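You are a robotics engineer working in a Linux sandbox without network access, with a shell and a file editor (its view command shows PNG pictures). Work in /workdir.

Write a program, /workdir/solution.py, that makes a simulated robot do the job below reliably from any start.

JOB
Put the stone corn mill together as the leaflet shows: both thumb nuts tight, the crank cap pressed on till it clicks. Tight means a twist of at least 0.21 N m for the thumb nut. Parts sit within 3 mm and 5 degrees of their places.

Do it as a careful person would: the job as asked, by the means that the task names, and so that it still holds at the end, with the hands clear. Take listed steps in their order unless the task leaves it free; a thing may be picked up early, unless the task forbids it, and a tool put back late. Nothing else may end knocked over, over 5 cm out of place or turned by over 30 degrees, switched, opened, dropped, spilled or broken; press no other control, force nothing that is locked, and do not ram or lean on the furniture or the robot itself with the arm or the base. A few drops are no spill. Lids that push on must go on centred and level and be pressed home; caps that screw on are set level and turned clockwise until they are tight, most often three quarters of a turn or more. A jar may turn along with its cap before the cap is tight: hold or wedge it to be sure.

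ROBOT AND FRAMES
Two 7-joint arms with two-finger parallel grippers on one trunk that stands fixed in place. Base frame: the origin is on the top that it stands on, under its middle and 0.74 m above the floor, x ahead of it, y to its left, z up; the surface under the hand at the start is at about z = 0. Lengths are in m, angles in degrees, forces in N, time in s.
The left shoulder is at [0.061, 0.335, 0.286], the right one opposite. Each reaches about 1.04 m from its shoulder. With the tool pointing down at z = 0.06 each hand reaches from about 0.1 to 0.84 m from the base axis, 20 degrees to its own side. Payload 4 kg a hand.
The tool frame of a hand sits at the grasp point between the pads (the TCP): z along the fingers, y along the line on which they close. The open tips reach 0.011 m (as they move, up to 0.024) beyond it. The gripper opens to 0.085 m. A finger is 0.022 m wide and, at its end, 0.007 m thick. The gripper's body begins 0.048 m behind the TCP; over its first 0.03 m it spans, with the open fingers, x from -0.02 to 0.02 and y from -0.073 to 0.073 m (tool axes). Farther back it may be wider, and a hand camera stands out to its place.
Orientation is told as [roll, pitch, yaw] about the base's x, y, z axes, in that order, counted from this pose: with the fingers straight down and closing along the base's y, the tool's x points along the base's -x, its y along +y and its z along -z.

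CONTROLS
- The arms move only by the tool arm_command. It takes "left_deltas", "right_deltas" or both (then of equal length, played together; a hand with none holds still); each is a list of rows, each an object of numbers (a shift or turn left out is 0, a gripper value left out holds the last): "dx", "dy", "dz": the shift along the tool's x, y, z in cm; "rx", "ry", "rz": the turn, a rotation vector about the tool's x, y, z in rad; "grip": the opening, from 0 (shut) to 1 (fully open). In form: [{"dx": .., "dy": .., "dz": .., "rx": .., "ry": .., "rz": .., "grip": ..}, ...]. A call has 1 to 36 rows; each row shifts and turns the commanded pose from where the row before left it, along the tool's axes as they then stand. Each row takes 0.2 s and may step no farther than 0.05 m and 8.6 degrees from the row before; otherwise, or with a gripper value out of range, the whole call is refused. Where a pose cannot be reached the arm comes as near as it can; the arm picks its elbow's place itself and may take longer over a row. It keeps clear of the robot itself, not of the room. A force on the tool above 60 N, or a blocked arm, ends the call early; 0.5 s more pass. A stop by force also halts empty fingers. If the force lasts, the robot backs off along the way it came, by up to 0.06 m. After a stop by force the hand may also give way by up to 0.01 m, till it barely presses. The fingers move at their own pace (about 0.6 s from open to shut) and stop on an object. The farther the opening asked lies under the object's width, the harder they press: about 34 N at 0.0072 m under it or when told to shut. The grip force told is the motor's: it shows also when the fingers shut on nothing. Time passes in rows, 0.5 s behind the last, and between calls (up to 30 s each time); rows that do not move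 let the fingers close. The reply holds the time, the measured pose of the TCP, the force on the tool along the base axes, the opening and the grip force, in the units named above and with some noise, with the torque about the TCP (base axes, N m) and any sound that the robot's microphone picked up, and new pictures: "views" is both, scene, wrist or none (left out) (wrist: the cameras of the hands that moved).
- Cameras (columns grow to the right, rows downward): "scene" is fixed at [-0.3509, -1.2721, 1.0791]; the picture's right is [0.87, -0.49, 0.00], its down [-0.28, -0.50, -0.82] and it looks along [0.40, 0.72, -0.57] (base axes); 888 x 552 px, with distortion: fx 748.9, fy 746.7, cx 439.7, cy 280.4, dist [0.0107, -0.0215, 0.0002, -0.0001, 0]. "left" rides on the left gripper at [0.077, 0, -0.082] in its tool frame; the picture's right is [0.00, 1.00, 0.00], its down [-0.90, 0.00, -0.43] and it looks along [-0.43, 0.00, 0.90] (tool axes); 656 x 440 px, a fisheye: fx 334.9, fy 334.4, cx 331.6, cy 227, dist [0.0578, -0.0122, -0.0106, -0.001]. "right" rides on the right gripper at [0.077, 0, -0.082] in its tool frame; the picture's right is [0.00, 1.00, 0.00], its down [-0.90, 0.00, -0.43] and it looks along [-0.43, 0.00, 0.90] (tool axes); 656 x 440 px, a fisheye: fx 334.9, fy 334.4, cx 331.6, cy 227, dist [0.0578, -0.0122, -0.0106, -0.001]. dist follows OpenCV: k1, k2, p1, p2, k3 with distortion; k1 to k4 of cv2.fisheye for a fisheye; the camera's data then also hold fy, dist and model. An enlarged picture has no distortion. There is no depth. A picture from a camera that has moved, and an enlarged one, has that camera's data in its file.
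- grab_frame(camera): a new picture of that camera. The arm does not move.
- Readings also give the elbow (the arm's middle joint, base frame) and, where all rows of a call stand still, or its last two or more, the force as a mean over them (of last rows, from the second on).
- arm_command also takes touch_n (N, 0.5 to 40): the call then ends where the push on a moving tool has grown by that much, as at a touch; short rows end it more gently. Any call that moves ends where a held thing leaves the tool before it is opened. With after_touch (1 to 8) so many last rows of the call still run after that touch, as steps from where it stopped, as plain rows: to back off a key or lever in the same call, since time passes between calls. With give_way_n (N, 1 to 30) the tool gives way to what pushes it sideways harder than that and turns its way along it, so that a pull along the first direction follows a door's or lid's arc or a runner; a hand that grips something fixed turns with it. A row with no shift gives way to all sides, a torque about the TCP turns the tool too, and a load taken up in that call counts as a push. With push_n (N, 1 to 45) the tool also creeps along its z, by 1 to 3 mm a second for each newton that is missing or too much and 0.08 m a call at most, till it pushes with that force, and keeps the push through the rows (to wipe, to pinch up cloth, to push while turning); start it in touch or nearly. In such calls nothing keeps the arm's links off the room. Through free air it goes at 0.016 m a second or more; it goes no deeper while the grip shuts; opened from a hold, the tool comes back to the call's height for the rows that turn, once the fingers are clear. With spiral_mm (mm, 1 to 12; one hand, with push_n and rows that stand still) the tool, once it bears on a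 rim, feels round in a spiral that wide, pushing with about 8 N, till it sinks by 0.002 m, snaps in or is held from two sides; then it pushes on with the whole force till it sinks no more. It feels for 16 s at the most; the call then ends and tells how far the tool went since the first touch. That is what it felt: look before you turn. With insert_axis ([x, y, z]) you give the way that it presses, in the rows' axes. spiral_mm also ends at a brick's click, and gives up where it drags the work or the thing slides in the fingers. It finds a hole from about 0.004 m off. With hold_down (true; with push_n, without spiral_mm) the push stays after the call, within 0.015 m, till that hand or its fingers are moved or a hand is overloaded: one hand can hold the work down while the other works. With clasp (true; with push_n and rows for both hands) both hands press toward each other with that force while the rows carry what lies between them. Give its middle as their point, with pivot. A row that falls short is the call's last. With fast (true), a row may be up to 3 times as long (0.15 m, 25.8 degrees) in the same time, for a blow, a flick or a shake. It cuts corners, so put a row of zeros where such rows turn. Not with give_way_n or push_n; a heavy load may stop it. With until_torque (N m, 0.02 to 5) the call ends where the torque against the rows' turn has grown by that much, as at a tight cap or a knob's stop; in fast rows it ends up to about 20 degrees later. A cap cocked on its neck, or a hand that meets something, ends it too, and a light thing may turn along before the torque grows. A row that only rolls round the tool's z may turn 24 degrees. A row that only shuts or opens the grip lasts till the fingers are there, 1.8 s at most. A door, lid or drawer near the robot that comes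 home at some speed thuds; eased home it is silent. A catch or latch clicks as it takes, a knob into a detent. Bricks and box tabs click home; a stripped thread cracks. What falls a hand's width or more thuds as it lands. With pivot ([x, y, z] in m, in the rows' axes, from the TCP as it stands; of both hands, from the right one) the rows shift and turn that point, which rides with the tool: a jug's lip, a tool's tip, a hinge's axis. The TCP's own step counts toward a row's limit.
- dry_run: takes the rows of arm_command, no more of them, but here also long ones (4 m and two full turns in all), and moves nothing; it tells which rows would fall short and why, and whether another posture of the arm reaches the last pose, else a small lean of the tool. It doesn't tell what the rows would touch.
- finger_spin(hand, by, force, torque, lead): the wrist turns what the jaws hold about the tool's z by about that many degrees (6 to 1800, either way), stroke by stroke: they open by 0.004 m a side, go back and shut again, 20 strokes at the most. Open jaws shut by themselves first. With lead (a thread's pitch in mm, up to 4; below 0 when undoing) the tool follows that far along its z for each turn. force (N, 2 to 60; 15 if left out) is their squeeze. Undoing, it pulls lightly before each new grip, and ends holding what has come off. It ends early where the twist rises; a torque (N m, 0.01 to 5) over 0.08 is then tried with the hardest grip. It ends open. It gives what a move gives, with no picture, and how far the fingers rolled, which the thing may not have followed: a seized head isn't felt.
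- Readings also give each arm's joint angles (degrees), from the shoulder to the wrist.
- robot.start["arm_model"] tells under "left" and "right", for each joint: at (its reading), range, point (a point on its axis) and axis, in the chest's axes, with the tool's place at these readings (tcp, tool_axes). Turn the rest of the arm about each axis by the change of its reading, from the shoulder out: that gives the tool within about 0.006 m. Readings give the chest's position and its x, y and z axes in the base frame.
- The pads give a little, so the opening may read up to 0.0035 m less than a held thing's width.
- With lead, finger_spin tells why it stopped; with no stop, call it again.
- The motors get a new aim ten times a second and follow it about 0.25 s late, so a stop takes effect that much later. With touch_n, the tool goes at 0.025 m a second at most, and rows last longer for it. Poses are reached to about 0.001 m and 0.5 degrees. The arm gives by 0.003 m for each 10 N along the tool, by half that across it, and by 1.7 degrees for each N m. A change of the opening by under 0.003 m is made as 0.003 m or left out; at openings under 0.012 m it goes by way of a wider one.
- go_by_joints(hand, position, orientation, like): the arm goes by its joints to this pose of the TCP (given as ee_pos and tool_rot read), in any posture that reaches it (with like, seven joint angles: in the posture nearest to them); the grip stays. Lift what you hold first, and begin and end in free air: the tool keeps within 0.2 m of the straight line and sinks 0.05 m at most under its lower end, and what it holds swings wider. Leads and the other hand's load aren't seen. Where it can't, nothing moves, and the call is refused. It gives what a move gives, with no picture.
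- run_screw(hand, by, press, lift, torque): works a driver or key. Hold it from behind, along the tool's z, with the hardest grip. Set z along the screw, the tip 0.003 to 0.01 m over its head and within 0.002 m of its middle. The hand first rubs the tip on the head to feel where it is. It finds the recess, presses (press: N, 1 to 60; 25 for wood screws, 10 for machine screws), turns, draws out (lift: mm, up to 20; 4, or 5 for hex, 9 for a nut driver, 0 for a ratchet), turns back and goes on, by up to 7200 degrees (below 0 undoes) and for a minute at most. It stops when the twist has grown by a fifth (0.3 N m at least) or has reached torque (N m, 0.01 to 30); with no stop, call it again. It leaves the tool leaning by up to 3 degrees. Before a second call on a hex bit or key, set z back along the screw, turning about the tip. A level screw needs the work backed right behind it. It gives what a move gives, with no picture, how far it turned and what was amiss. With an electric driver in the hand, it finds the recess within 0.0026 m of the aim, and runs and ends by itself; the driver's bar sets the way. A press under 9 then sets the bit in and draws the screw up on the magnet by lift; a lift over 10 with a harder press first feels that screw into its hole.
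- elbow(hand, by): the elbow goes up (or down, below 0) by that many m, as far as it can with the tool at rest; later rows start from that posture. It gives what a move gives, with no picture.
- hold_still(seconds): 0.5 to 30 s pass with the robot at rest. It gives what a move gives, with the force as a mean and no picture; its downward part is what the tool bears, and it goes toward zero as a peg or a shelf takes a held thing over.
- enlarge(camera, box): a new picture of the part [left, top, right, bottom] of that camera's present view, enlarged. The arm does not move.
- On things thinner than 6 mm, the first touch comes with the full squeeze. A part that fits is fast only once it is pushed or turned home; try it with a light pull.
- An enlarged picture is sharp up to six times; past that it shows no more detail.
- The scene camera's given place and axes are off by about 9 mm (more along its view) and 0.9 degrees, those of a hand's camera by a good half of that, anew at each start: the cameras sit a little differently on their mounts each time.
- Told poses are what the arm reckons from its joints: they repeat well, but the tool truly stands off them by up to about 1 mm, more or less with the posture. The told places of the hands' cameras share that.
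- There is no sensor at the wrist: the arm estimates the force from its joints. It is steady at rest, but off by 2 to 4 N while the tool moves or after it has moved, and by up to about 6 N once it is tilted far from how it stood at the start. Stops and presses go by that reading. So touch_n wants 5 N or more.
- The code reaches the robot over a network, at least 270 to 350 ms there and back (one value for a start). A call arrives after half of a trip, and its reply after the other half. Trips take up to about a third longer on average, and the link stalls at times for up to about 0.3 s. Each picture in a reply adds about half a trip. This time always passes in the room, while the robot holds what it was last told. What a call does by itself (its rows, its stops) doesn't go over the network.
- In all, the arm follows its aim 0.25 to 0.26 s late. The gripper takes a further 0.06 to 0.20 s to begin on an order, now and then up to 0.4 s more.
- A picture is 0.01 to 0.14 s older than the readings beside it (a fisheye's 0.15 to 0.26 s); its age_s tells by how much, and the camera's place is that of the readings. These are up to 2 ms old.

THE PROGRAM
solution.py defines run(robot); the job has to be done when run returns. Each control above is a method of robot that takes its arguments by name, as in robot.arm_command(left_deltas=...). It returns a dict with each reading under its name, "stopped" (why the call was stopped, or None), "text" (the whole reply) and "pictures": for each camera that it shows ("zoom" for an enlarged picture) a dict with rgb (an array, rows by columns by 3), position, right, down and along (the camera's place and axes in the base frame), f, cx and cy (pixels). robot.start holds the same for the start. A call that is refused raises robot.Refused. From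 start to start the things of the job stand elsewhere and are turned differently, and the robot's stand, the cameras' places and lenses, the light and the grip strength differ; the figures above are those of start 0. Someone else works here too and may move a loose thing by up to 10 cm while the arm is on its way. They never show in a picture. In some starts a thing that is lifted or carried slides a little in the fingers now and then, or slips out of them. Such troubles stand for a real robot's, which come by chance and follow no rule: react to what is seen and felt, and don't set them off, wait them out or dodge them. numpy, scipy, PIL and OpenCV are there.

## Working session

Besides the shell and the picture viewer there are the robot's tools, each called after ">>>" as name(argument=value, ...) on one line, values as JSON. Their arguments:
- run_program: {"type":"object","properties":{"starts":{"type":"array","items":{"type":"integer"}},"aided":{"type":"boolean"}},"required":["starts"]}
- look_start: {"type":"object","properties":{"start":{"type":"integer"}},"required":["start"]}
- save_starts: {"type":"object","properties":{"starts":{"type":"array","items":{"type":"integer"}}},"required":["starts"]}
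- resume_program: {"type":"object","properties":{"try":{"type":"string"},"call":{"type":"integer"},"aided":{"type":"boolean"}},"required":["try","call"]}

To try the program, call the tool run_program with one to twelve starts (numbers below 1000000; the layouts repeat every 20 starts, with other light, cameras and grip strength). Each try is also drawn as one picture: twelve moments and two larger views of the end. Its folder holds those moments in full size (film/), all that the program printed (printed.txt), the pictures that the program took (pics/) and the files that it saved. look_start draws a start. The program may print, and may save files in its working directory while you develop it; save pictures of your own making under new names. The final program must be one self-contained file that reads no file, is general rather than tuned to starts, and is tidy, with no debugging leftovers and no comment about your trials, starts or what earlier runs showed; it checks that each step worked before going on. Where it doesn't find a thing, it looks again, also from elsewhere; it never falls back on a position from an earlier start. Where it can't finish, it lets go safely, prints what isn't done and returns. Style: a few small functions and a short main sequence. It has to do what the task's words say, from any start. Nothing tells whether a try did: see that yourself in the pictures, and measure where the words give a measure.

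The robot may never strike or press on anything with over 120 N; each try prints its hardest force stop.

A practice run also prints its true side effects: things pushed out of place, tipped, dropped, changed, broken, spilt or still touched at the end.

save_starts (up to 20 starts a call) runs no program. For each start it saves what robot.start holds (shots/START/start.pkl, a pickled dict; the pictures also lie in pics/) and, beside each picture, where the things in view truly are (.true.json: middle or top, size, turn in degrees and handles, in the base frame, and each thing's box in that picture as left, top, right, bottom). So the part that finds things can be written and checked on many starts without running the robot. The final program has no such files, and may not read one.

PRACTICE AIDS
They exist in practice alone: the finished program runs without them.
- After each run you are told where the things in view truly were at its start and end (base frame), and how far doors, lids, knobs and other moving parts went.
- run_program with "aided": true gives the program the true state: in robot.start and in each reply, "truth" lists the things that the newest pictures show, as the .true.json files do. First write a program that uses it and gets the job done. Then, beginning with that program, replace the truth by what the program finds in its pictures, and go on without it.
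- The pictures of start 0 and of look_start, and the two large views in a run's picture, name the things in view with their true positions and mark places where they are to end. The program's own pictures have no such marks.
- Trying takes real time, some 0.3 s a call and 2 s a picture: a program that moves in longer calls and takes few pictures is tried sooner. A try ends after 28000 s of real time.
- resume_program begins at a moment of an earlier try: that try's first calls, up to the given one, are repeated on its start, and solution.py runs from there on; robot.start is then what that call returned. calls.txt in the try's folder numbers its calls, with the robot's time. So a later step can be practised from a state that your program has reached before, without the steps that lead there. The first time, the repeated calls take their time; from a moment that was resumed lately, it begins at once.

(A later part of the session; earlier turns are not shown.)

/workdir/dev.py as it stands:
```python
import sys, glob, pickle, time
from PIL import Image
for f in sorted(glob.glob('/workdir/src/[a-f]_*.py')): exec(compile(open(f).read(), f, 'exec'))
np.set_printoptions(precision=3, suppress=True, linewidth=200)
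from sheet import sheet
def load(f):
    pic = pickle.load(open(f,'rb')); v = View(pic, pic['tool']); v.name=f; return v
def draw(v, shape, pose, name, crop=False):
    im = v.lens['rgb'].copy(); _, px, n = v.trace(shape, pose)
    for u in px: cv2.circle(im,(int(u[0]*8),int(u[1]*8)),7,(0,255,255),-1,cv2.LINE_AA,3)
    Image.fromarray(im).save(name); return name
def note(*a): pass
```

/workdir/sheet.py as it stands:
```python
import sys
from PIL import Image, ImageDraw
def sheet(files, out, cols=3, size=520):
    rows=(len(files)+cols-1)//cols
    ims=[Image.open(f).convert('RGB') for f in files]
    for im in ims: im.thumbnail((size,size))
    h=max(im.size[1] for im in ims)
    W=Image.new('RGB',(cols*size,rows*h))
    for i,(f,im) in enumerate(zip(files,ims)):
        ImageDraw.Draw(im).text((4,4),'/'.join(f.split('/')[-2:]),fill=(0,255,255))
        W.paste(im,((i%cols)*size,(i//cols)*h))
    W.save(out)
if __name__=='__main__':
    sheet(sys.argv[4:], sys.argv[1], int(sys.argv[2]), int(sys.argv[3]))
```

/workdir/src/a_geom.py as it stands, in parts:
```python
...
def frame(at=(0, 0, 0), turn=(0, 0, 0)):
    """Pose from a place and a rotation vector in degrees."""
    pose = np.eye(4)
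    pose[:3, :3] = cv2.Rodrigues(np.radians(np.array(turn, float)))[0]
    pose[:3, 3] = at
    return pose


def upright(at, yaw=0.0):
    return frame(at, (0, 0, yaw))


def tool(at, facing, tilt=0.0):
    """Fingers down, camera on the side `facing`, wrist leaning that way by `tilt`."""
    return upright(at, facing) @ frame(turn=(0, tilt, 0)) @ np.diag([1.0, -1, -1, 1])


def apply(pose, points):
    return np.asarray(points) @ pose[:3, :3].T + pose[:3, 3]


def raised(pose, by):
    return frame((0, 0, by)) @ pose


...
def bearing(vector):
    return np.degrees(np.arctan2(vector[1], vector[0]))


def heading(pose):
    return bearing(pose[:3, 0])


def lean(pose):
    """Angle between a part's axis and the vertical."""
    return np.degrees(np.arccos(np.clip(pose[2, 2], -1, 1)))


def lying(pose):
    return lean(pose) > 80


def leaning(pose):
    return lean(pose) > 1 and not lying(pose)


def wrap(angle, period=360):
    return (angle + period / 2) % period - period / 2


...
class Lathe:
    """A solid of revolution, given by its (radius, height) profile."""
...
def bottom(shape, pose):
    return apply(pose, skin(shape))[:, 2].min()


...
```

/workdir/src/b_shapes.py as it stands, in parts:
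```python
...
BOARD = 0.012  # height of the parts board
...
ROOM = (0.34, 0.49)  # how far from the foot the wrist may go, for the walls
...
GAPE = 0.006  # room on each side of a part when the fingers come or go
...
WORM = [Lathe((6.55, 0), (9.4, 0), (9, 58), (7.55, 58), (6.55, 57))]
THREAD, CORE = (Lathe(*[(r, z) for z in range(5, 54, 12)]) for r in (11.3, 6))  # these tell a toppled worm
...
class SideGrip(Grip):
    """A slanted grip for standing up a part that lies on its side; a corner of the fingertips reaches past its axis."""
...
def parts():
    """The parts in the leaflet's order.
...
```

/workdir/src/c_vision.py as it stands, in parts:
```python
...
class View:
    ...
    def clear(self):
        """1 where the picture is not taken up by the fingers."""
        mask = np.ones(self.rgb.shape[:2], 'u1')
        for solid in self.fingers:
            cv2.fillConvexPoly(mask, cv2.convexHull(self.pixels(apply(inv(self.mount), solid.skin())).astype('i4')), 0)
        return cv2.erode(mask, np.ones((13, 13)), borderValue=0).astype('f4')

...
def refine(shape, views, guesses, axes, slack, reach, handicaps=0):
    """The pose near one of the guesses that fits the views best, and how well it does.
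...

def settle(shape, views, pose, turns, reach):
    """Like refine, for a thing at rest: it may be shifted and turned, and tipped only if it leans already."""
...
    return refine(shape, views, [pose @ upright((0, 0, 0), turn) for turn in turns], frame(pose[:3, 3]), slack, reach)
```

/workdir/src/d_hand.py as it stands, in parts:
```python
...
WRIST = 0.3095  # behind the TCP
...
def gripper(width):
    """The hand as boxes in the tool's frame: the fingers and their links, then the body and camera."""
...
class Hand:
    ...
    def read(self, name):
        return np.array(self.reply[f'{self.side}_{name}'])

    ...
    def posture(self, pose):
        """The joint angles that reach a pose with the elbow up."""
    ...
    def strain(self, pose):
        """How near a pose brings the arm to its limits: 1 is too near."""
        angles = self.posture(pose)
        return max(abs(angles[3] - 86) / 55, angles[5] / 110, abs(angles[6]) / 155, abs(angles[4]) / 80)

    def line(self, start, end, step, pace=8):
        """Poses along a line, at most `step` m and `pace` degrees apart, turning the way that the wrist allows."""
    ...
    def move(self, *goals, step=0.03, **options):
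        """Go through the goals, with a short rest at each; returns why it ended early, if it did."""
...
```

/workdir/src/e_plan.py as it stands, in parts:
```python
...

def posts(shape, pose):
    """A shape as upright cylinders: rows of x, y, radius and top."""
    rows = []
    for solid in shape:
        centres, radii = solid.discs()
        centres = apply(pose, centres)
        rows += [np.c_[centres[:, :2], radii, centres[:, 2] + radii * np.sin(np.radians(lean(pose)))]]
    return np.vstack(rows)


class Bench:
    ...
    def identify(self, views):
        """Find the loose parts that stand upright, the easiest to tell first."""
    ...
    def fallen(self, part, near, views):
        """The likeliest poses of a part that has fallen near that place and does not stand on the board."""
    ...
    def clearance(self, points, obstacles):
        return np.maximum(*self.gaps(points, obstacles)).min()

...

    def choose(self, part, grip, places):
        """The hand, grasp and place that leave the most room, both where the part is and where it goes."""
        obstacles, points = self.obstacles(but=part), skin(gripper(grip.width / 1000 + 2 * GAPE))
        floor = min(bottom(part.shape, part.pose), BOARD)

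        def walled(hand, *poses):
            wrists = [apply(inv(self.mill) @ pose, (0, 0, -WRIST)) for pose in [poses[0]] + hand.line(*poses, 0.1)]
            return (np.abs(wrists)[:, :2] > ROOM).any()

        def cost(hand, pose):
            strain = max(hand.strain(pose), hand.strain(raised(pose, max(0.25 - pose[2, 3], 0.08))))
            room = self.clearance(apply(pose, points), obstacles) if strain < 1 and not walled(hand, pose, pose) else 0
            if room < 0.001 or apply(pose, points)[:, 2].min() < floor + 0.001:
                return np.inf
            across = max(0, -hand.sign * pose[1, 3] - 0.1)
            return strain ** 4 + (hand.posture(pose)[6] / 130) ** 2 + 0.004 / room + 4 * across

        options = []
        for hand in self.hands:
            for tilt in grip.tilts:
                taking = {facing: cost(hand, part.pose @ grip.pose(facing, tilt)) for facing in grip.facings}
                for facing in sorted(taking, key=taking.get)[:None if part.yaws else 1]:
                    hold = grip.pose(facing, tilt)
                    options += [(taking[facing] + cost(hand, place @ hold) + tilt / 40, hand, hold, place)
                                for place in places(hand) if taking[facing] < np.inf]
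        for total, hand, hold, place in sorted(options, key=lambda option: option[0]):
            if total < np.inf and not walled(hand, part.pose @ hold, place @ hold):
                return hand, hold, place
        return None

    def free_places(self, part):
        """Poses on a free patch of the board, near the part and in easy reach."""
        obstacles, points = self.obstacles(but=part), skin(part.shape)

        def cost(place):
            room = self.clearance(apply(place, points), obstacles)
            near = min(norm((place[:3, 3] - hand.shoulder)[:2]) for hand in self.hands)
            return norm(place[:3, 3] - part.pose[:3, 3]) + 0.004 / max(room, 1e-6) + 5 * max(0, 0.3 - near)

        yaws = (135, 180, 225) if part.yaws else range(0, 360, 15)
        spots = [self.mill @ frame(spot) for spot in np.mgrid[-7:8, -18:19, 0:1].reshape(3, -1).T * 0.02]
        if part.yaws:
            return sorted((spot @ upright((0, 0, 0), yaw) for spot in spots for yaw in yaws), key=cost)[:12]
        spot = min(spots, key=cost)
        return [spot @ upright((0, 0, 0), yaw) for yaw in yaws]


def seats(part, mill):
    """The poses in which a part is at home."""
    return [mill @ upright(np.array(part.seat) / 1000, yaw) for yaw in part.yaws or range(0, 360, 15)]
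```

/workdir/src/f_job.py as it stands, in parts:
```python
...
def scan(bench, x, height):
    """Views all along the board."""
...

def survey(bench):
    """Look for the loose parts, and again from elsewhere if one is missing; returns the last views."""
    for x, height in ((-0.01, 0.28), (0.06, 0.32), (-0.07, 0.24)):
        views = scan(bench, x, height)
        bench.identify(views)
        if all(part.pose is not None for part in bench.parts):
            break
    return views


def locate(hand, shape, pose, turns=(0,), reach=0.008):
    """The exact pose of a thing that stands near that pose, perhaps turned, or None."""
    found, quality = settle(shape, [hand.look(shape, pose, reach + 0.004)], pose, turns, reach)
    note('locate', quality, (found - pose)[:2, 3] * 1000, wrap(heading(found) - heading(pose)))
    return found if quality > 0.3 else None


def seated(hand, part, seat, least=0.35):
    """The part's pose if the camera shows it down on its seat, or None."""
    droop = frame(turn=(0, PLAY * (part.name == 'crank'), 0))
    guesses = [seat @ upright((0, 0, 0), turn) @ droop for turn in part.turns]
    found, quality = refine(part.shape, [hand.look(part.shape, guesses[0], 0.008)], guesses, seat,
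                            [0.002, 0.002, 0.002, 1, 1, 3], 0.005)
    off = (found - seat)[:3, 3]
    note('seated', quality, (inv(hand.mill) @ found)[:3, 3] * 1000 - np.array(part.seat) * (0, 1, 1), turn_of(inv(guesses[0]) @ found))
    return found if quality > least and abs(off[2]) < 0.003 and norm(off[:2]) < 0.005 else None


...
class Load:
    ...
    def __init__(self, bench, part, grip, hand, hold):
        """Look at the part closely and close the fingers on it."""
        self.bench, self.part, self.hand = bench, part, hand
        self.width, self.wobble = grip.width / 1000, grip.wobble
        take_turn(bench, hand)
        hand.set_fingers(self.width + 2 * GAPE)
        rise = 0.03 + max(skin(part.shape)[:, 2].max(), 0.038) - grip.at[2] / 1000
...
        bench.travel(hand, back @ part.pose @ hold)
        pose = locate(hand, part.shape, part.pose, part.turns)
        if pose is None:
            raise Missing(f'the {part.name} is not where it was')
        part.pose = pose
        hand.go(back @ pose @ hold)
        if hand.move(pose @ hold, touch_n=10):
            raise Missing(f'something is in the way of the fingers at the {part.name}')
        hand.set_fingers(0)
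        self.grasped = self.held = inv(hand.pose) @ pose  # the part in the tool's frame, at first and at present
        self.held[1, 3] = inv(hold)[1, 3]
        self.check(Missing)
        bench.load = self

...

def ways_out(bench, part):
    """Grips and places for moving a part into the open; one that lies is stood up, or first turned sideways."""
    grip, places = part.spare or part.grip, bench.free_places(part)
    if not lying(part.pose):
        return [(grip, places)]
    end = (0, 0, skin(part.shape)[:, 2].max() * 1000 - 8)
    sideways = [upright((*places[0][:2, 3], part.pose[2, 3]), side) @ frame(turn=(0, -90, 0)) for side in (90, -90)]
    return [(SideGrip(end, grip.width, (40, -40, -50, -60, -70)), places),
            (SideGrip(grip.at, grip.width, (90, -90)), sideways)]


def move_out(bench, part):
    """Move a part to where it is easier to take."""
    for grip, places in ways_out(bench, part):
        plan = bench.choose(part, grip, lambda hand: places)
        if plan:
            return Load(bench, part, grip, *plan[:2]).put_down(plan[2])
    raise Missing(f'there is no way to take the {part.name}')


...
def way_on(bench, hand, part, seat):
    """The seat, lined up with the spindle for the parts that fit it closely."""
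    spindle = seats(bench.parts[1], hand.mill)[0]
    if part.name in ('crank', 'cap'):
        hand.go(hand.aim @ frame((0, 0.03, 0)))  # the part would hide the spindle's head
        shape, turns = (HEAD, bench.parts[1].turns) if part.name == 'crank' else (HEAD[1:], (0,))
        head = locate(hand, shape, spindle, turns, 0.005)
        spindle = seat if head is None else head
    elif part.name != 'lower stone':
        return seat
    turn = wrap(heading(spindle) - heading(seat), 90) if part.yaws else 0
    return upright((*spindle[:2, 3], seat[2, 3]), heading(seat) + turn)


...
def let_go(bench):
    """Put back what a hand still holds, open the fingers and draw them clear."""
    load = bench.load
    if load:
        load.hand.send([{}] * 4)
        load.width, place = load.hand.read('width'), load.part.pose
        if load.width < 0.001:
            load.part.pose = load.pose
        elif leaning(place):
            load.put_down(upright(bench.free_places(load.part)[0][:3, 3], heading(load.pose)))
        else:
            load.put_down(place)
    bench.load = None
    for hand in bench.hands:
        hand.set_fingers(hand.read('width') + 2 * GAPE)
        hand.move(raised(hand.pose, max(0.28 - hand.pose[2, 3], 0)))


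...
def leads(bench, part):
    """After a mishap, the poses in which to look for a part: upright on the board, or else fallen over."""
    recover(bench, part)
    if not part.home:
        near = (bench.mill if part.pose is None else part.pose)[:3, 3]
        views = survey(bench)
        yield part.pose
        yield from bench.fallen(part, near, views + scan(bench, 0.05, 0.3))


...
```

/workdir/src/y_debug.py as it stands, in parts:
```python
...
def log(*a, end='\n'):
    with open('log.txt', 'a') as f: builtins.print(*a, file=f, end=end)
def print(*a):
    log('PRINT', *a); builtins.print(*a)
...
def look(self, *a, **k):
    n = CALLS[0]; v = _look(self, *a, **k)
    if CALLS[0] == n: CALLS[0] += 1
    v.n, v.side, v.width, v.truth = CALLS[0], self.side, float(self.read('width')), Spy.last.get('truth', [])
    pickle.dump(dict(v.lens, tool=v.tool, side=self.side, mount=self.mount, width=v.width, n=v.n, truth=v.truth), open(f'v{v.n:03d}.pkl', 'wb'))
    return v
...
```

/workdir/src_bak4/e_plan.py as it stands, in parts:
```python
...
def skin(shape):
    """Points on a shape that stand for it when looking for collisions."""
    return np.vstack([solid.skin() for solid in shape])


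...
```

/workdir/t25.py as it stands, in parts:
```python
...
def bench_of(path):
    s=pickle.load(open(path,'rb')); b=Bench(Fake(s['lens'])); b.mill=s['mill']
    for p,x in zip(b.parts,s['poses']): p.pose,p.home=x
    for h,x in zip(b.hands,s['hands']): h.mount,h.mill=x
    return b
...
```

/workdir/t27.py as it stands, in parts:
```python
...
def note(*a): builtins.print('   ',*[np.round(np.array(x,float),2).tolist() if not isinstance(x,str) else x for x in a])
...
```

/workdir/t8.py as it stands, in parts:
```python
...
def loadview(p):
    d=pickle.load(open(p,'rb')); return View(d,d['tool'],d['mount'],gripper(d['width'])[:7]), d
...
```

```bash
cd /workdir; cp -r src src_bak6; python3 - <<'E'
p='src/e_plan.py'; s=open(p).read()
old=s[s.index("    def choose(self"):s.index("    def free_places(self")]
new='''    def choose(self, part, grip, places, pose=None):
        """The hand, grasp and place that leave the most room, both where the part is and where it goes."""
        pose = part.pose if pose is None else pose
        obstacles, points = self.obstacles(but=part), skin(gripper(grip.width / 1000 + 2 * GAPE))
        floor = min(bottom(part.shape, pose), BOARD)

        def barred(hand, *grasps):
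            way = [grasps[0]] + hand.line(*grasps, 0.1)
            wrists = [apply(inv(self.mill) @ grasp, (0, 0, -WRIST)) for grasp in way]
            return (np.abs(wrists)[:, :2] > ROOM).any() or max(hand.strain(aloft(grasp)) for grasp in way) > 1.04

        def cost(hand, place, hold):
            grasp = place @ hold
            strain = max(hand.strain(grasp), hand.strain(aloft(frame(way_up(place) * 0.08) @ grasp)))
            if strain > 1 or barred(hand, grasp, grasp) or apply(grasp, points)[:, 2].min() < floor + 0.001:
                return np.inf
            room, across = self.clearance(apply(grasp, points), obstacles), max(0, -hand.sign * grasp[1, 3] - 0.1)
            return np.inf if room < 0.001 else (
                strain ** 4 + (hand.posture(grasp)[6] / 130) ** 2 + 0.004 / room + 4 * across)

        options = []
        for hand, tilt in product(self.hands, grip.tilts):
            taking = {facing: cost(hand, pose, grip.pose(facing, tilt)) for facing in grip.facings}
            for facing in sorted(taking, key=taking.get)[:None if part.yaws else 1]:
                hold = grip.pose(facing, tilt)
                options += [(taking[facing] + cost(hand, place, hold) + tilt / 40, hand, hold, place)
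                            for place in places(hand) if taking[facing] < np.inf]
        for total, hand, hold, place in sorted(options, key=lambda option: option[0]):
            if total < np.inf and not barred(hand, pose @ hold, place @ hold):
                return hand, hold, place
        return None

'''
s=s.replace(old,new)
s=s.replace('''def posts(shape, pose):''','''def aloft(pose):
    return raised(pose, max(0.25 - pose[2, 3], 0))


def way_up(pose):
    """The direction in which the fingers come to a part in that pose, and leave it."""
    return np.array([0, 0, 1]) if lying(pose) else pose[:3, 2]


def posts(shape, pose):''')
open(p,'w').write(s)

p='src/d_hand.py'; s=open(p).read()
s=s.replace('''        return max(abs(angles[3] - 86) / 55, angles[5] / 110, abs(angles[6]) / 155, abs(angles[4]) / 80)''',
'''        return max(abs(angles - (0, 0, 0, 86, 0, 0, 0)) / (80, 180, 180, 55, 80, 110, 155))''')
open(p,'w').write(s)

p='src/f_job.py'; s=open(p).read()
old=s[s.index("def ways_out(bench"):s.index("def move_out")]
new='''def ways_out(bench, part):
    """Grips and places for moving a part into the open; one that lies is stood up, or first turned so that it can be."""
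    grip, places = part.spare or part.grip, bench.free_places(part)
    if not lying(part.pose):
        yield grip, places
        return
    slanted = SideGrip((0, 0, skin(part.shape)[:, 2].max() * 1000 - 8), grip.width, (40, -40, -50, -60, -70))
    yield slanted, places
    turned = [place @ frame((0, 0, part.pose[2, 3] - BOARD), (0, -90, 0)) for place in places]
    good = [bench.choose(part, slanted, lambda hand: places, pose) is not None for pose in turned]
    yield SideGrip(grip.at, grip.width, (90, -90)), [turned[k - 1] for k in range(24) if all(np.roll(good, 2 - k)[:3])]


'''
s=s.replace(old,new)
open(p,'w').write(s)
E
cat > t30.py <<'E'
from t25 import *
def job(path):
    b=bench_of(path); part=b.parts[4]; out=f'{path} {(inv(b.mill)@part.pose)[:3,3]*1000} dir {bearing(part.pose[:3,2]):.0f}\n'
    if not lying(part.pose): return ''
    grip,places=part.spare,b.free_places(part)
    slanted = SideGrip((0, 0, skin(part.shape)[:, 2].max() * 1000 - 8), grip.width, (40, -40, -50, -60, -70))
    turned = [place @ frame((0, 0, part.pose[2, 3] - BOARD), (0, -90, 0)) for place in places]
    out+=f"   spot {(inv(b.mill)@places[0])[:3,3]*1000} "+' '.join(f"{bearing(p[:3,2]):.0f}{r[0].side[0]}" for p in turned for r in [b.choose(part,slanted,lambda hand: places,p)] if r)+'\n'
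    for step in range(4):
        if b.choose(part,part.grip,lambda hand: seats(part,hand.mill)): out+='   proper\n'; break
        for grip,places in ways_out(b,part):
            plan=b.choose(part,grip,lambda hand: places)
            if plan: break
        if not plan: out+='   no way\n'; break
        h,hold,place=plan; out+=f"   {h.side} {grip.tilts} pick {180-lean(part.pose@hold):.0f} place {180-lean(place@hold):.0f} {(inv(b.mill)@place)[:3,3]*1000} {lean(place):.0f} {bearing(place[:3,2]):.0f}\n"; part.pose=place
    return out
if __name__=='__main__':
    S=[]
    for r in (441,442,443,444,446,448):
        L=open(f'runs/043_start{r}/log.txt').read().split('\n')
        c=[f"runs/043_start{r}/state_{L[i+1].split()[2]}.pkl" for i,l in enumerate(L) if 'trial worm' in l]
        c=[p for p in c if (lambda x: x is not None and lying(x))(pickle.load(open(p,'rb'))['poses'][4][0])]
        S+=c[:1]
    for o in Pool(2).imap(job,S): print(o,end='',flush=True)
E
time OMP_NUM_THREADS=1 timeout 560 python3 t30.py
```

```text
runs/043_start441/state_136.pkl [126.9 -91.   11.3] dir 45
   spot [ 140. -100.    0.] -180l -105r -90r 90r 105r 120r 165l
   right (90, -90) pick 0 place 0 [ 140.  -100.    11.3] 90 105
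   right (40, -40, -50, -60, -70) pick 30 place 60 [ 140. -100.    0.] 0 0
   proper
runs/043_start442/state_139.pkl [   8.2 -148.9   11.3] dir -122
   spot [   0. -200.    0.] 45l
   no way
runs/043_start443/state_136.pkl [  9.9 184.6  11.3] dir 149
   spot [ 20. 220.   0.] 
   no way
runs/043_start444/state_137.pkl [168.8  41.9  11.3] dir 132
   spot [140.  40.   0.] -180l -165l -150l -135l -120l -105l -90r 60l 75l 105l 120l
   right (40, -40, -50, -60, -70) pick 30 place 60 [140.  40.   0.] 0 0
   proper
runs/043_start446/state_120.pkl [143.5 -91.1  11.3] dir -150
   spot [ 140. -100.    0.] -180l -165l -150l -135r -120r -105r -90r -75r -60r 60r 75r 90r 105r 120r 135r 150r 165r
   left (40, -40, -50, -60, -70) pick 30 place 60 [ 140. -100.    0.] 0 0
   proper
runs/043_start448/state_136.pkl [151.8 -80.1  11.3] dir -163
   spot [140. -80.   0.] -180l -165l -105r -90r 90r 105r 120r 135r 165l
   left (40, -40, -50, -60, -70) pick 40 place 50 [140. -80.   0.] 0 0
   proper
real	0m16.890s
user	0m28.713s
sys	0m2.853s
```

```bash
cd /workdir; cat > t31.py <<'E'
from t25 import *
for path in ('runs/043_start442/state_139.pkl','runs/043_start443/state_136.pkl'):
    b=bench_of(path); part=b.parts[4]; places=b.free_places(part); grip = SideGrip((0, 0, 50), 23, (40, -40, -50, -60, -70))
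    print(path,[(p.name,((inv(b.mill)@p.pose)[:2,3]*1000).round().tolist()) for p in b.parts if p.pose is not None])
    obstacles, points = b.obstacles(but=part), skin(gripper(grip.width / 1000 + 2 * GAPE))
    turned = [place @ frame((0, 0, part.pose[2, 3] - BOARD), (0, -90, 0)) for place in places]
    for hand in b.hands:
      for tilt in (40,-50,-70):
        hold=grip.pose(0 if tilt>0 else 180,tilt)
        for nm,P in (('pick',turned),('place',places)):
            print(hand.side[0],tilt,nm,' '.join(('S' if max(hand.strain(g),hand.strain(aloft(raised(g,.08))))>1 else 'W' if (abs(apply(inv(b.mill)@g,(0,0,-WRIST)))[:2]>ROOM).any() else 'r' if b.clearance(apply(g,points),obstacles)<.001 else 'f' if apply(g,points)[:,2].min()<.013 else '+') for p in P for g in [p@hold]))
E
OMP_NUM_THREADS=1 python3 t31.py
```

```text
runs/043_start442/state_139.pkl [('pan', [100.0, 352.0]), ('spindle', [110.0, 164.0]), ('lower stone', [-94.0, 352.0]), ('upper stone', [-94.0, 180.0]), ('worm', [8.0, -149.0]), ('sleeve', [-81.0, -268.0]), ('sleeve', [81.0, -220.0]), ('hopper', [121.0, -316.0]), ('thumb nut', [-104.0, -120.0]), ('thumb nut', [-118.0, -10.0]), ('crank', [-75.0, -320.0]), ('cap', [-146.0, -96.0])]
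l 40 pick S S S S S S S S S S S S S S S + r S S S S S S S
l 40 place S S S + r + S S S S S + S S S S S S S S S S S S
l -50 pick S S S S S S S S S S S S S S S + r r S S S S S S
l -50 place S S S r r S S S S S S S S S S S S S S S S S S S
l -70 pick + + S S S S S S S S S S S S S r r r + S S r + +
l -70 place S S S r S S S S S S S S S S S S S S S S S S S S
r 40 pick S S S S S S S S S S S S S S S S S S S S S S S S
r 40 place + + + + r + + + r + S S S S S S S + + + + + + +
r -50 pick S S S S S + + + r r r + r r + + r r r r r + S S
r -50 place S S S S S S S S S S S S S S S S S S S S S S S S
r -70 pick S S S S S + + + + + + + + + + r r r + r r r S S
r -70 place S S S S S S S S S S S S S S S S S S S S S S S S
runs/043_start443/state_136.pkl [('pan', [68.0, 366.0]), ('spindle', [110.0, 164.0]), ('lower stone', [-126.0, 312.0]), ('upper stone', [-94.0, 180.0]), ('worm', [10.0, 185.0]), ('sleeve', [-130.0, -112.0]), ('sleeve', [-138.0, 40.0]), ('hopper', [90.0, -262.0]), ('thumb nut', [-30.0, -366.0]), ('thumb nut', [-106.0, -366.0]), ('crank', [-42.0, -262.0]), ('cap', [-112.0, -12.0])]
l 40 pick S S S S S S S S S S S S S S S S S S S S S S S S
l 40 place r + + + + + + S S S S S S S S + + r r r r r r r
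l -50 pick S S S r r r r r r r r r r + + r r r r S S S S S
l -50 place S S S S S S S S S S S S S S S S S S S S S S S S
l -70 pick S S S + + r r r r r + r r + + + + + + S S S S S
l -70 place S S S S S S S S S S S S S S S S S S S S S S S S
r 40 pick S S S S S S S S r r r S S S S S S S S S S S S S
r 40 place S S S S S S S S S S S S S S S S S S S r r r r S
r -50 pick S S S S S S S S r r r S S S S S S S S S S S S S
r -50 place S S S S S S S S S S S S S S S S S S S S r r r S
r -70 pick + + + + S S r r r r + S S S S S S S S S S S + +
r -70 place S S S S S S S S S S S S S S S S S S S S S r r S
```

```bash
cd /workdir; python3 - <<'E'
p='src/e_plan.py'; s=open(p).read()
s=s.replace('''    def free_places(self, part):
        """Poses on a free patch of the board, near the part and in easy reach."""''','''    def free_places(self, part, count=1):
        """Poses on so many free patches of the board, near the part and in easy reach."""''')
s=s.replace('''        spot = min(spots, key=cost)
        return [spot @ upright((0, 0, 0), yaw) for yaw in yaws]
''','''        return [spot @ upright((0, 0, 0), yaw) for spot in sorted(spots, key=cost)[::6][:count] for yaw in yaws]
''')
open(p,'w').write(s)
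p='src/f_job.py'; s=open(p).read()
old=s[s.index("def ways_out(bench"):s.index("def move_out")]
new='''def ways_out(bench, part):
    """Grips and places for moving a part into the open; one that lies is stood up, or else turned so that it can be."""
    grip, nearby = part.spare or part.grip, bench.free_places(part)
    if not lying(part.pose):
        yield grip, nearby
        return
    slanted = SideGrip((0, 0, skin(part.shape)[:, 2].max() * 1000 - 8), grip.width, (40, 50, -40, -50, -60))
    anywhere = bench.free_places(part, 25)[::2]
    yield slanted, anywhere
    turned = [place @ frame((0, 0, part.pose[2, 3] - BOARD), (0, -90, 0)) for place in nearby[::3]]
    yield SideGrip(grip.at, grip.width, (90, -90)), [
        pose for pose in turned if bench.choose(part, slanted, lambda hand: anywhere, pose)]


'''
s=s.replace(old,new)
open(p,'w').write(s)
s=open('t30.py').read()
s=s.replace("grip,places=part.spare,b.free_places(part)","grip,places=part.spare,b.free_places(part,25); t0=time.time()").replace("(40, -40, -50, -60, -70)","(40, 50, -40, -50, -60)").replace("for place in places]","for place in places[:24:3]]").replace("lambda hand: places,p)","lambda hand: places[::2],p)").replace("    return out\n","    return out+f'   {time.time()-t0:.0f}s\\n'\n")
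open('t30.py','w').write(s)
E
time OMP_NUM_THREADS=1 timeout 560 python3 t30.py
```

```text
runs/043_start441/state_136.pkl [126.9 -91.   11.3] dir 45
   spot [ 140. -100.    0.] -180l -90r 90r
   right (90, -90) pick 0 place 0 [ 140.  -100.    11.3] 90 90
   right (40, 50, -40, -50, -60) pick 30 place 60 [100. 200.   0.] 0 0
   proper
   15s
runs/043_start442/state_139.pkl [   8.2 -148.9   11.3] dir -122
   spot [   0. -200.    0.] -180l -90r 45l 135r
   right (90, -90) pick 0 place 0 [   0.  -200.    11.3] 90 45
   left (40, 50, -40, -50, -60) pick 50 place 40 [120. -80.   0.] 0 0
   proper
   13s
runs/043_start443/state_136.pkl [  9.9 184.6  11.3] dir 149
   spot [ 20. 220.   0.] -135l 45l 90l
   right (90, -90) pick 0 place 0 [ 20.  220.   11.3] 90 45
   left (40, 50, -40, -50, -60) pick 30 place 60 [ 140. -120.    0.] 0 0
   proper
   5s
runs/043_start444/state_137.pkl [168.8  41.9  11.3] dir 132
   spot [140.  40.   0.] -180l -135l -90r
   right (40, 50, -40, -50, -60) pick 30 place 60 [140. 220.   0.] 0 0
   proper
   5s
runs/043_start446/state_120.pkl [143.5 -91.1  11.3] dir -150
   spot [ 140. -100.    0.] -180l -90r 90l 135r
   left (40, 50, -40, -50, -60) pick 30 place 60 [100. -80.   0.] 0 0
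   proper
   7s
runs/043_start448/state_136.pkl [151.8 -80.1  11.3] dir -163
   spot [140. -80.   0.] -180l -90r 90l 135r
   left (40, 50, -40, -50, -60) pick 40 place 50 [120. -20.   0.] 0 0
   proper
   8s
real	0m28.992s
user	0m46.023s
sys	0m7.839s
```

```bash
cd /workdir; python3 - <<'E'
p='src/e_plan.py'; s=open(p).read()
s=s.replace('''                options += [(taking[facing] + cost(hand, place, hold) + tilt / 40, hand, hold, place)
                            for place in places(hand) if taking[facing] < np.inf]''','''                options += [(taking[facing] + cost(hand, place, hold) + tilt / 40 + norm((place - pose)[:2, 3]),
                             hand, hold, place) for place in places(hand) if taking[facing] < np.inf]''')
open(p,'w').write(s)
p='src/c_vision.py'; s=open(p).read()
old=s[s.index("def settle("):]
new='''def settle(shape, views, pose, turns, reach):
    """Like refine, for a thing at rest: it may be shifted and turned, and tipped only if it leans already."""
    slack = [reach, reach, *((0.005, 8, 8) if leaning(pose) else (1e-6, 1e-3, 1e-3)), 12]
    slides = (0, 0.007, -0.007, 0.014, -0.014) if lying(pose) else [0]
    guesses = [pose @ upright((0, 0, slide), turn) for slide, turn in product(slides, turns)]
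    return refine(shape, views, guesses, frame(pose[:3, 3]), slack, reach)
'''
s=s.replace(old,new); open(p,'w').write(s)
p='src/f_job.py'; s=open(p).read()
old=s[s.index("def survey(bench"):s.index("def seated(")]
new='''def survey(bench):
    """Look for the loose parts, and also from elsewhere if one is missing; returns the views."""
    views = []
    for x, height in ((-0.01, 0.28), (0.06, 0.32), (-0.07, 0.28)):
        views += scan(bench, x, height)
        bench.identify(views)
        if all(part.pose is not None for part in bench.parts):
            break
    return views


def locate(hand, shape, pose, turns=(0,), reach=0.008, least=0.4):
    """The exact pose of a thing that stands near that pose, perhaps turned, or None."""
    view = hand.look(shape, pose, reach + (0.016 if lying(pose) else 0.004))
    found, quality = settle(shape, [view], pose, turns, reach)
    note('locate', quality, (found - pose)[:2, 3] * 1000, wrap(heading(found) - heading(pose)))
    return found if quality > least else None


'''
s=s.replace(old,new)
s=s.replace("locate(hand, shape, spindle, turns, 0.005)","locate(hand, shape, spindle, turns, 0.005, 0.3)")
s=s.replace("        back = frame((0, 0, 0.06) if lying(part.pose) else part.pose[:3, 2] * rise)\n","        back = frame(way_up(part.pose) * rise)\n")
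s=s.replace('''        hand.move(raised(hand.pose, max(0.28 - hand.pose[2, 3], 0)))
''','''        clear = raised(hand.pose, max(0.28 - hand.pose[2, 3], 0))
        hand.move(clear)
        hand.move(tool(clear[:3, 3], heading(clear)))  # a slanted hand may not get as high
''')
s=s.replace("views + scan(bench, 0.05, 0.3))","views[:12] + scan(bench, 0.04, 0.3))")
open(p,'w').write(s)
E
grep -n "rise" src/f_job.py
cat > t32.py <<'E'
from t25 import *
import re
def job(a):
    r,n=a; F=pickle.load(open(f'runs/043_start{r}/f{n:03d}.pkl','rb')); v,d=loadview(f'runs/043_start{r}/v{n:03d}.pkl')
    t=[t for t in d['truth'] if t['name']=='feed worm'][0]; out=f"{r} {n} start {(apply(F['guesses'][0],(0,0,.029))-t['centre'])*1000} "
    for shape in (WORM,WORM+[THREAD]):
        p,q=settle(shape,[v],F['guesses'][0],(0,),0.008); out+=f" | {q:.2f} {(apply(p,(0,0,.029))-t['centre'])*1000} {wrap(bearing(p[:3,2])-90-t['yaw'],180):.0f}"
    return out
if __name__=='__main__':
    for o in Pool(2).imap(job,[(441,139),(441,153),(442,143),(443,139),(444,140),(446,124),(448,140),(448,148),(442,203),(442,396),(443,395),(447,147)]): print(o)
E
OMP_NUM_THREADS=1 python3 t32.py; python3 sheet.py v/w.png 4 400 runs/043_start441/o139.jpg runs/043_start441/o153.jpg runs/043_start442/o143.jpg runs/043_start443/o139.jpg runs/043_start444/o140.jpg runs/043_start446/o124.jpg runs/043_start448/o140.jpg runs/043_start448/o148.jpg
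```

```text
116:        rise = 0.03 + max(skin(part.shape)[:, 2].max(), 0.038) - grip.at[2] / 1000
117:        back = frame(way_up(part.pose) * rise)
173:    def release(self, place, rise):
176:        self.hand.move(raised(self.hand.pose, rise))
441 139 start [-7.4 -0.4  0.3]  | 0.44 [-17.9 -20.5   0.3] 10 | 0.33 [-11.9 -12.9   0.3] 12
441 153 start [  1.4 -15.    0.3]  | 0.65 [-0.  -0.   0.3] -0 | 0.36 [ 0.2 -1.5  0.3] -2
442 143 start [ 3.5 -2.5  0.3]  | 0.44 [ 5.6 16.4  0.3] 11 | 0.41 [ 0.1 -1.4  0.3] 9
443 139 start [3.8 3.5 0.3]  | 0.86 [-15.1   3.7   0.3] 12 | 0.40 [2.2 2.2 0.3] 9
444 140 start [-1.2  0.8  0.3]  | 0.35 [-4.2 -4.5  0.3] -18 | 0.26 [-2.6 -3.1  0.3] -18
446 124 start [ 1.5 -2.5  0.3]  | 0.36 [-3.6  4.6  0.3] 15 | 0.32 [14.9  9.4  0.3] 16
448 140 start [ 4.4 10.5  0.3]  | 0.32 [30.9 11.3  0.3] -3 | 0.33 [3.4 1.5 0.3] -5
448 148 start [ 4.6 10.2  0.3]  | 0.59 [0.6 2.  0.3] -3 | 0.44 [0.6 2.1 0.3] -3
442 203 start [-6.1 74.9  0.3]  | 0.18 [-20.5  58.7   0.3] -31 | 0.15 [-7.6 57.7  0.3] -32
442 396 start [  4.8 -37.6   0.3]  | 0.24 [  5.3 -33.    0.3] 9 | 0.30 [  4.  -28.3   0.3] 10
443 395 start [-17.9  37.7   0.3]  | 0.27 [-7.3 26.7  0.3] 14 | 0.29 [-5.5 22.1  0.3] 15
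447 147 start [-62.8 167.1  12.3]  | 0.27 [-78.5 149.6  12.3] -31 | 0.27 [-77.1 150.3  12.3] -31
```

View /workdir/v/w.png

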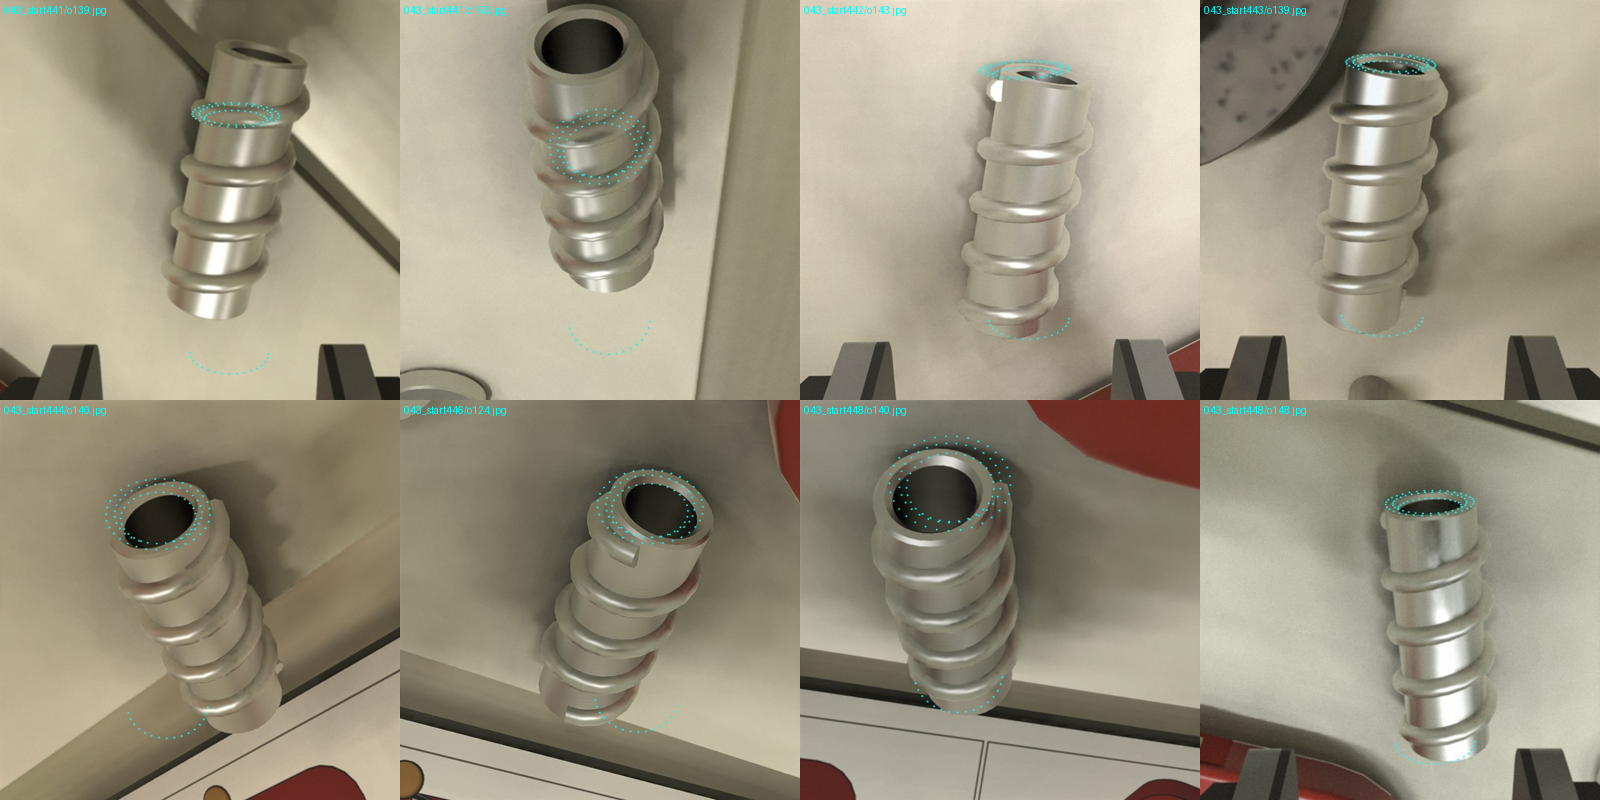

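```bash
cd /workdir; cat > t32.py <<'E'
from t25 import *
import re
CYL=[Lathe((6.55, 0), (9, 0), (9, 58), (7.55, 58), (6.55, 57))]
def st(shape,v,pose,slides,turns):
    mid=frame(apply(pose,(0,0,.029)))
    G=[mid@upright((0,0,0),t)@inv(mid)@pose@frame((0,0,s)) for s in slides for t in turns]
    return refine(shape,[v],G,mid,[.008,.008,1e-6,1e-3,1e-3,12],.008)
def job(a):
    r,n=a; F=pickle.load(open(f'runs/043_start{r}/f{n:03d}.pkl','rb')); v,d=loadview(f'runs/043_start{r}/v{n:03d}.pkl')
    t=[t for t in d['truth'] if t['name']=='feed worm'][0]; out=f"{r} {n} start {(apply(F['guesses'][0],(0,0,.029))-t['centre'])[:2]*1000} "
    for shape,sl,tu in ((CYL,[0],[0]),(CYL,(0,.007,-.007,.014,-.014),[0]),(CYL,(0,.007,-.007,.014,-.014),(0,8,-8,16,-16))):
        p,q=st(shape,v,F['guesses'][0],sl,tu); out+=f" | {q:.2f} {(apply(p,(0,0,.029))-t['centre'])[:2]*1000} {wrap(bearing(p[:3,2])-90-t['yaw'],180):.0f}"
    return out
if __name__=='__main__':
    for o in Pool(2).imap(job,[(441,139),(441,153),(442,143),(443,139),(444,140),(446,124),(448,140),(448,148),(442,156),(442,203),(442,396),(443,395),(447,147)]): print(o)
E
OMP_NUM_THREADS=1 python3 t32.py
cat > t33.py <<'E'
from t25 import *
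import re,dev
CYL=[Lathe((6.55, 0), (9, 0), (9, 58), (7.55, 58), (6.55, 57))]
def job(r):
    L=open(f'runs/043_start{r}/log.txt').read().split('\n'); i=[k for k,l in enumerate(L) if 'fallen' in l][0]
    n=int([l for l in L[i:] if '== state' in l][0].split()[2])
    files=[f for f in sorted(glob.glob(f'runs/043_start{r}/v*.pkl')) if 65<int(f[-7:-4])<=n]
    V=[loadview(f) for f in files]; V=[x for x in V if x[0].lens.get('model')=='fisheye']
    t=[t for v,d in V for t in d['truth'] if t['name']=='feed worm'][0]
    V=[v for v,d in V]; V=V[:12]+V[-6:] if len(V)>12 else V
    b=bench_of(f'runs/043_start{r}/state_{n}.pkl'); b0=bench_of(f'runs/043_start{r}/state_65.pkl'); near=b0.parts[4].pose[:3,3]; out=f'{r} {len(V)} views'
    b.identify(V[:6]); W=list(WORM); T=THREAD.profile.copy()
    for name in ('cone+thread','cyl+thread','cyl'):
        WORM[:]=W if 'cone' in name else CYL
        THREAD.profile=T if 'thread' in name else T[:1]*(0.8,1)
        P=b.fallen(b.parts[4],near,V)
        out+=f'\n   {name:12s}'+''.join(f" | {(apply(p,(0,0,.029))-t['centre'])[:2]*1000} {wrap(bearing(p[:3,2])-90-t['yaw'],360):.0f}" for p in P)
    WORM[:]=W; THREAD.profile=T
    return out
if __name__=='__main__':
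    for o in Pool(2).imap(job,(441,442,443,444,446,448)): print(o,flush=True)
E
time OMP_NUM_THREADS=1 timeout 500 python3 t33.py
```

```text
441 139 start [-7.4 -0.4]  | 0.33 [ -8.2 -11.4] 12 | 0.39 [-17. -21.] 12 | 0.44 [-0.1  0. ] -5
441 153 start [  1.4 -15. ]  | 0.41 [  1.1 -23.6] -3 | 0.49 [-0.9 -0.1] -2 | 0.49 [-0.9 -0.1] -2
442 143 start [ 3.5 -2.5]  | 0.46 [ 2.7 -2.5] 9 | 0.46 [ 2.7 -2.5] 9 | 0.57 [ 0.3 -0.7] 1
443 139 start [3.8 3.5]  | 0.44 [1.4 3. ] 9 | 0.47 [1.8 3.9] 9 | 0.70 [-0.3 -0.5] 0
444 140 start [-1.2  0.8]  | 0.31 [-4.2 -4.5] -18 | 0.33 [-4.7 -5. ] -19 | 0.68 [-0.2  0.2] 0
446 124 start [ 1.5 -2.5]  | 0.31 [-4.5  3.5] 16 | 0.31 [-4.5  3.5] 16 | 0.64 [-1.4 -0.6] -1
448 140 start [ 4.4 10.5]  | 0.38 [-1.9 -0.7] -7 | 0.39 [-1.8 -0.6] -7 | 0.58 [-0.1  0.7] 1
448 148 start [ 4.6 10.2]  | 0.53 [0.6 2.1] -3 | 0.53 [20.7 10.3] -4 | 0.53 [20.7 10.3] -4
442 156 start [-0.5  0.1]  | 0.61 [ 1.  -0.1] -1 | 0.61 [ 1.  -0.1] -1 | 0.61 [ 1.  -0.1] -1
442 203 start [-6.1 74.9]  | 0.14 [-6.3 79.8] -34 | 0.14 [-4.6 81.8] -32 | 0.18 [-8.3 53.1] -15
442 396 start [  4.8 -37.6]  | 0.27 [  5.1 -32.8] 10 | 0.27 [  5.1 -32.8] 10 | 0.29 [  4.4 -28.5] 1
443 395 start [-17.9  37.7]  | 0.22 [-10.1  36.7] 13 | 0.25 [-7.8 26.6] 13 | 0.25 [-6.9 26.3] 22
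447 147 start [-62.8 167.1]  | 0.18 [-65.5 174.3] -32 | 0.26 [-79.5 149.7] -31 | 0.26 [-79.5 149.7] -31
441 18 views
   cone+thread  | [1.5 7.4] 12 | [-6.9  5. ] -3 | [2.4 7. ] -171
   cyl+thread   | [1.2 7.8] 12 | [3.4 9.9] -3 | [1.5 7.9] -171
   cyl          | [-2.2  5.9] 176 | [-0.9  4.3] -172 | [-5.   9.1] -1
442 18 views
   cone+thread  | [ 4.9 -1.1] -172 | [ 2.2 -0.7] 179 | [ 5.1 -2.1] 7
   cyl+thread   | [ 5.9 -3.8] -169 | [ 5.  -2.8] 178 | [ 4.9 -3.6] -2
   cyl          | [ 8.5 -0.6] -171 | [ 3.7 -2.9] 178 | [ 6.4 -3.6] 7
443 18 views
   cone+thread  | [6.1 3.6] -2 | [4.2 3.9] 5 | [4.4 4.8] 179
   cyl+thread   | [6.1 4. ] -4 | [-10.   15.3] 5 | [4.9 4.5] 177
   cyl          | [4.3 5.2] -6 | [4.8 5.5] 175 | [4.5 4.6] 8multiprocessing.pool.RemoteTraceback: 
"""
Traceback (most recent call last):
  File "/workdir/t33.py", line 11, in job
    b=bench_of(f'runs/043_start{r}/state_{n}.pkl'); b0=bench_of(f'runs/043_start{r}/state_65.pkl'); near=b0.parts[4].pose[:3,3]; out=f'{r} {len(V)} views'
                                                       ~~~~~~~~^^^^^^^^^^^^^^^^^^^^^^^^^^^^^^^^^^^
  File "/workdir/t25.py", line 10, in bench_of
    s=pickle.load(open(path,'rb')); b=Bench(Fake(s['lens'])); b.mill=s['mill']
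                  ~~~~^^^^^^^^^^^
FileNotFoundError: [Errno 2] No such file or directory: 'runs/043_start444/state_65.pkl'
"""

The above exception was the direct cause of the following exception:

Traceback (most recent call last):
  File "/workdir/t33.py", line 21, in <module>
    for o in Pool(2).imap(job,(441,442,443,444,446,448)): print(o,flush=True)
             ~~~~~~~~~~~~^^^^^^^^^^^^^^^^^^^^^^^^^^^^^^^
FileNotFoundError: [Errno 2] No such file or directory: 'runs/043_start444/state_65.pkl'

real	4m35.070s
user	8m52.793s
sys	0m9.696s
```

```bash
cd /workdir; cat > t34.py <<'E'
from t25 import *
CYL=[Lathe((6.55, 0), (9.1, 0), (9.1, 58), (7.55, 58), (6.55, 57))]
def job(f):
    F=pickle.load(open(f,'rb'))
    if F['shape']!=['WORM']: return None
    v,d=loadview(f.replace('/f','/v')); t=[t for t in d['truth'] if t['name']=='feed worm']
    if not t or t[0]['tilt']>3 or norm(apply(F['guesses'][0],(0,0,.029))-t[0]['centre'])>.02: return None
    kind='locate' if F['slack'][2]<1e-5 else 'seated' if F['slack'][0]==.002 else 'hand'
    out=[]
    for shape in (WORM,CYL):
        p,q=refine(shape,[v],F['guesses'],F['axes'],F['slack'],F['reach'],[0.04*(i>0)+0.02*i for i in range(len(F['guesses']))])
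        out+=[q,*((apply(p,(0,0,.029))-t[0]['centre'])*1000),norm((apply(p,(0,0,.029))-t[0]['centre'])[:2]*1000),lean(p)]
    return kind,out
if __name__=='__main__':
    R=[r for r in Pool(2).map(job,glob.glob('runs/039*/f*.pkl')+glob.glob('runs/034*/f*.pkl')+glob.glob('runs/020*/f*.pkl')) if r]
    np.set_printoptions(precision=2)
    for k in ('locate','hand','seated'):
        A=np.array([o for kk,o in R if kk==k]); print(k,len(A)); print(' mean',A.mean(0)); print(' min ',A.min(0)); print(' max ',A.max(0))
E
time OMP_NUM_THREADS=1 timeout 500 python3 t34.py
```

```text
locate 35
 mean [ 0.9  -0.09  0.14 -0.    0.42  0.    0.56 -0.09  0.13 -0.    0.42  0.  ]
 min  [ 0.75 -0.82 -0.92 -0.    0.05  0.    0.46 -0.8  -0.92 -0.    0.07  0.  ]
 max  [0.96 0.69 0.9  0.   1.02 0.   0.63 0.7  0.89 0.   1.03 0.  ]
hand 25
 mean [ 0.89 -0.23  0.04 -0.16  0.54  0.34  0.66 -0.06  0.03 -0.02  0.53  0.47]
 min  [ 0.8  -0.83 -1.38 -0.9   0.07  0.04  0.57 -0.7  -1.43 -0.73  0.09  0.12]
 max  [0.94 0.6  0.63 0.44 1.49 0.68 0.77 0.84 0.89 0.65 1.54 1.16]
seated 43
 mean [ 0.78 -0.08  0.01 -0.28  0.62  0.22  0.55  0.03 -0.01 -0.06  0.61  0.29]
 min  [ 0.71 -1.11 -1.15 -0.88  0.11  0.06  0.46 -1.11 -1.31 -0.58  0.07  0.07]
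 max  [0.94 0.93 1.5  0.25 1.5  1.01 0.71 0.93 1.53 0.53 1.54 1.33]
real	0m21.889s
user	0m38.129s
sys	0m2.261s
```

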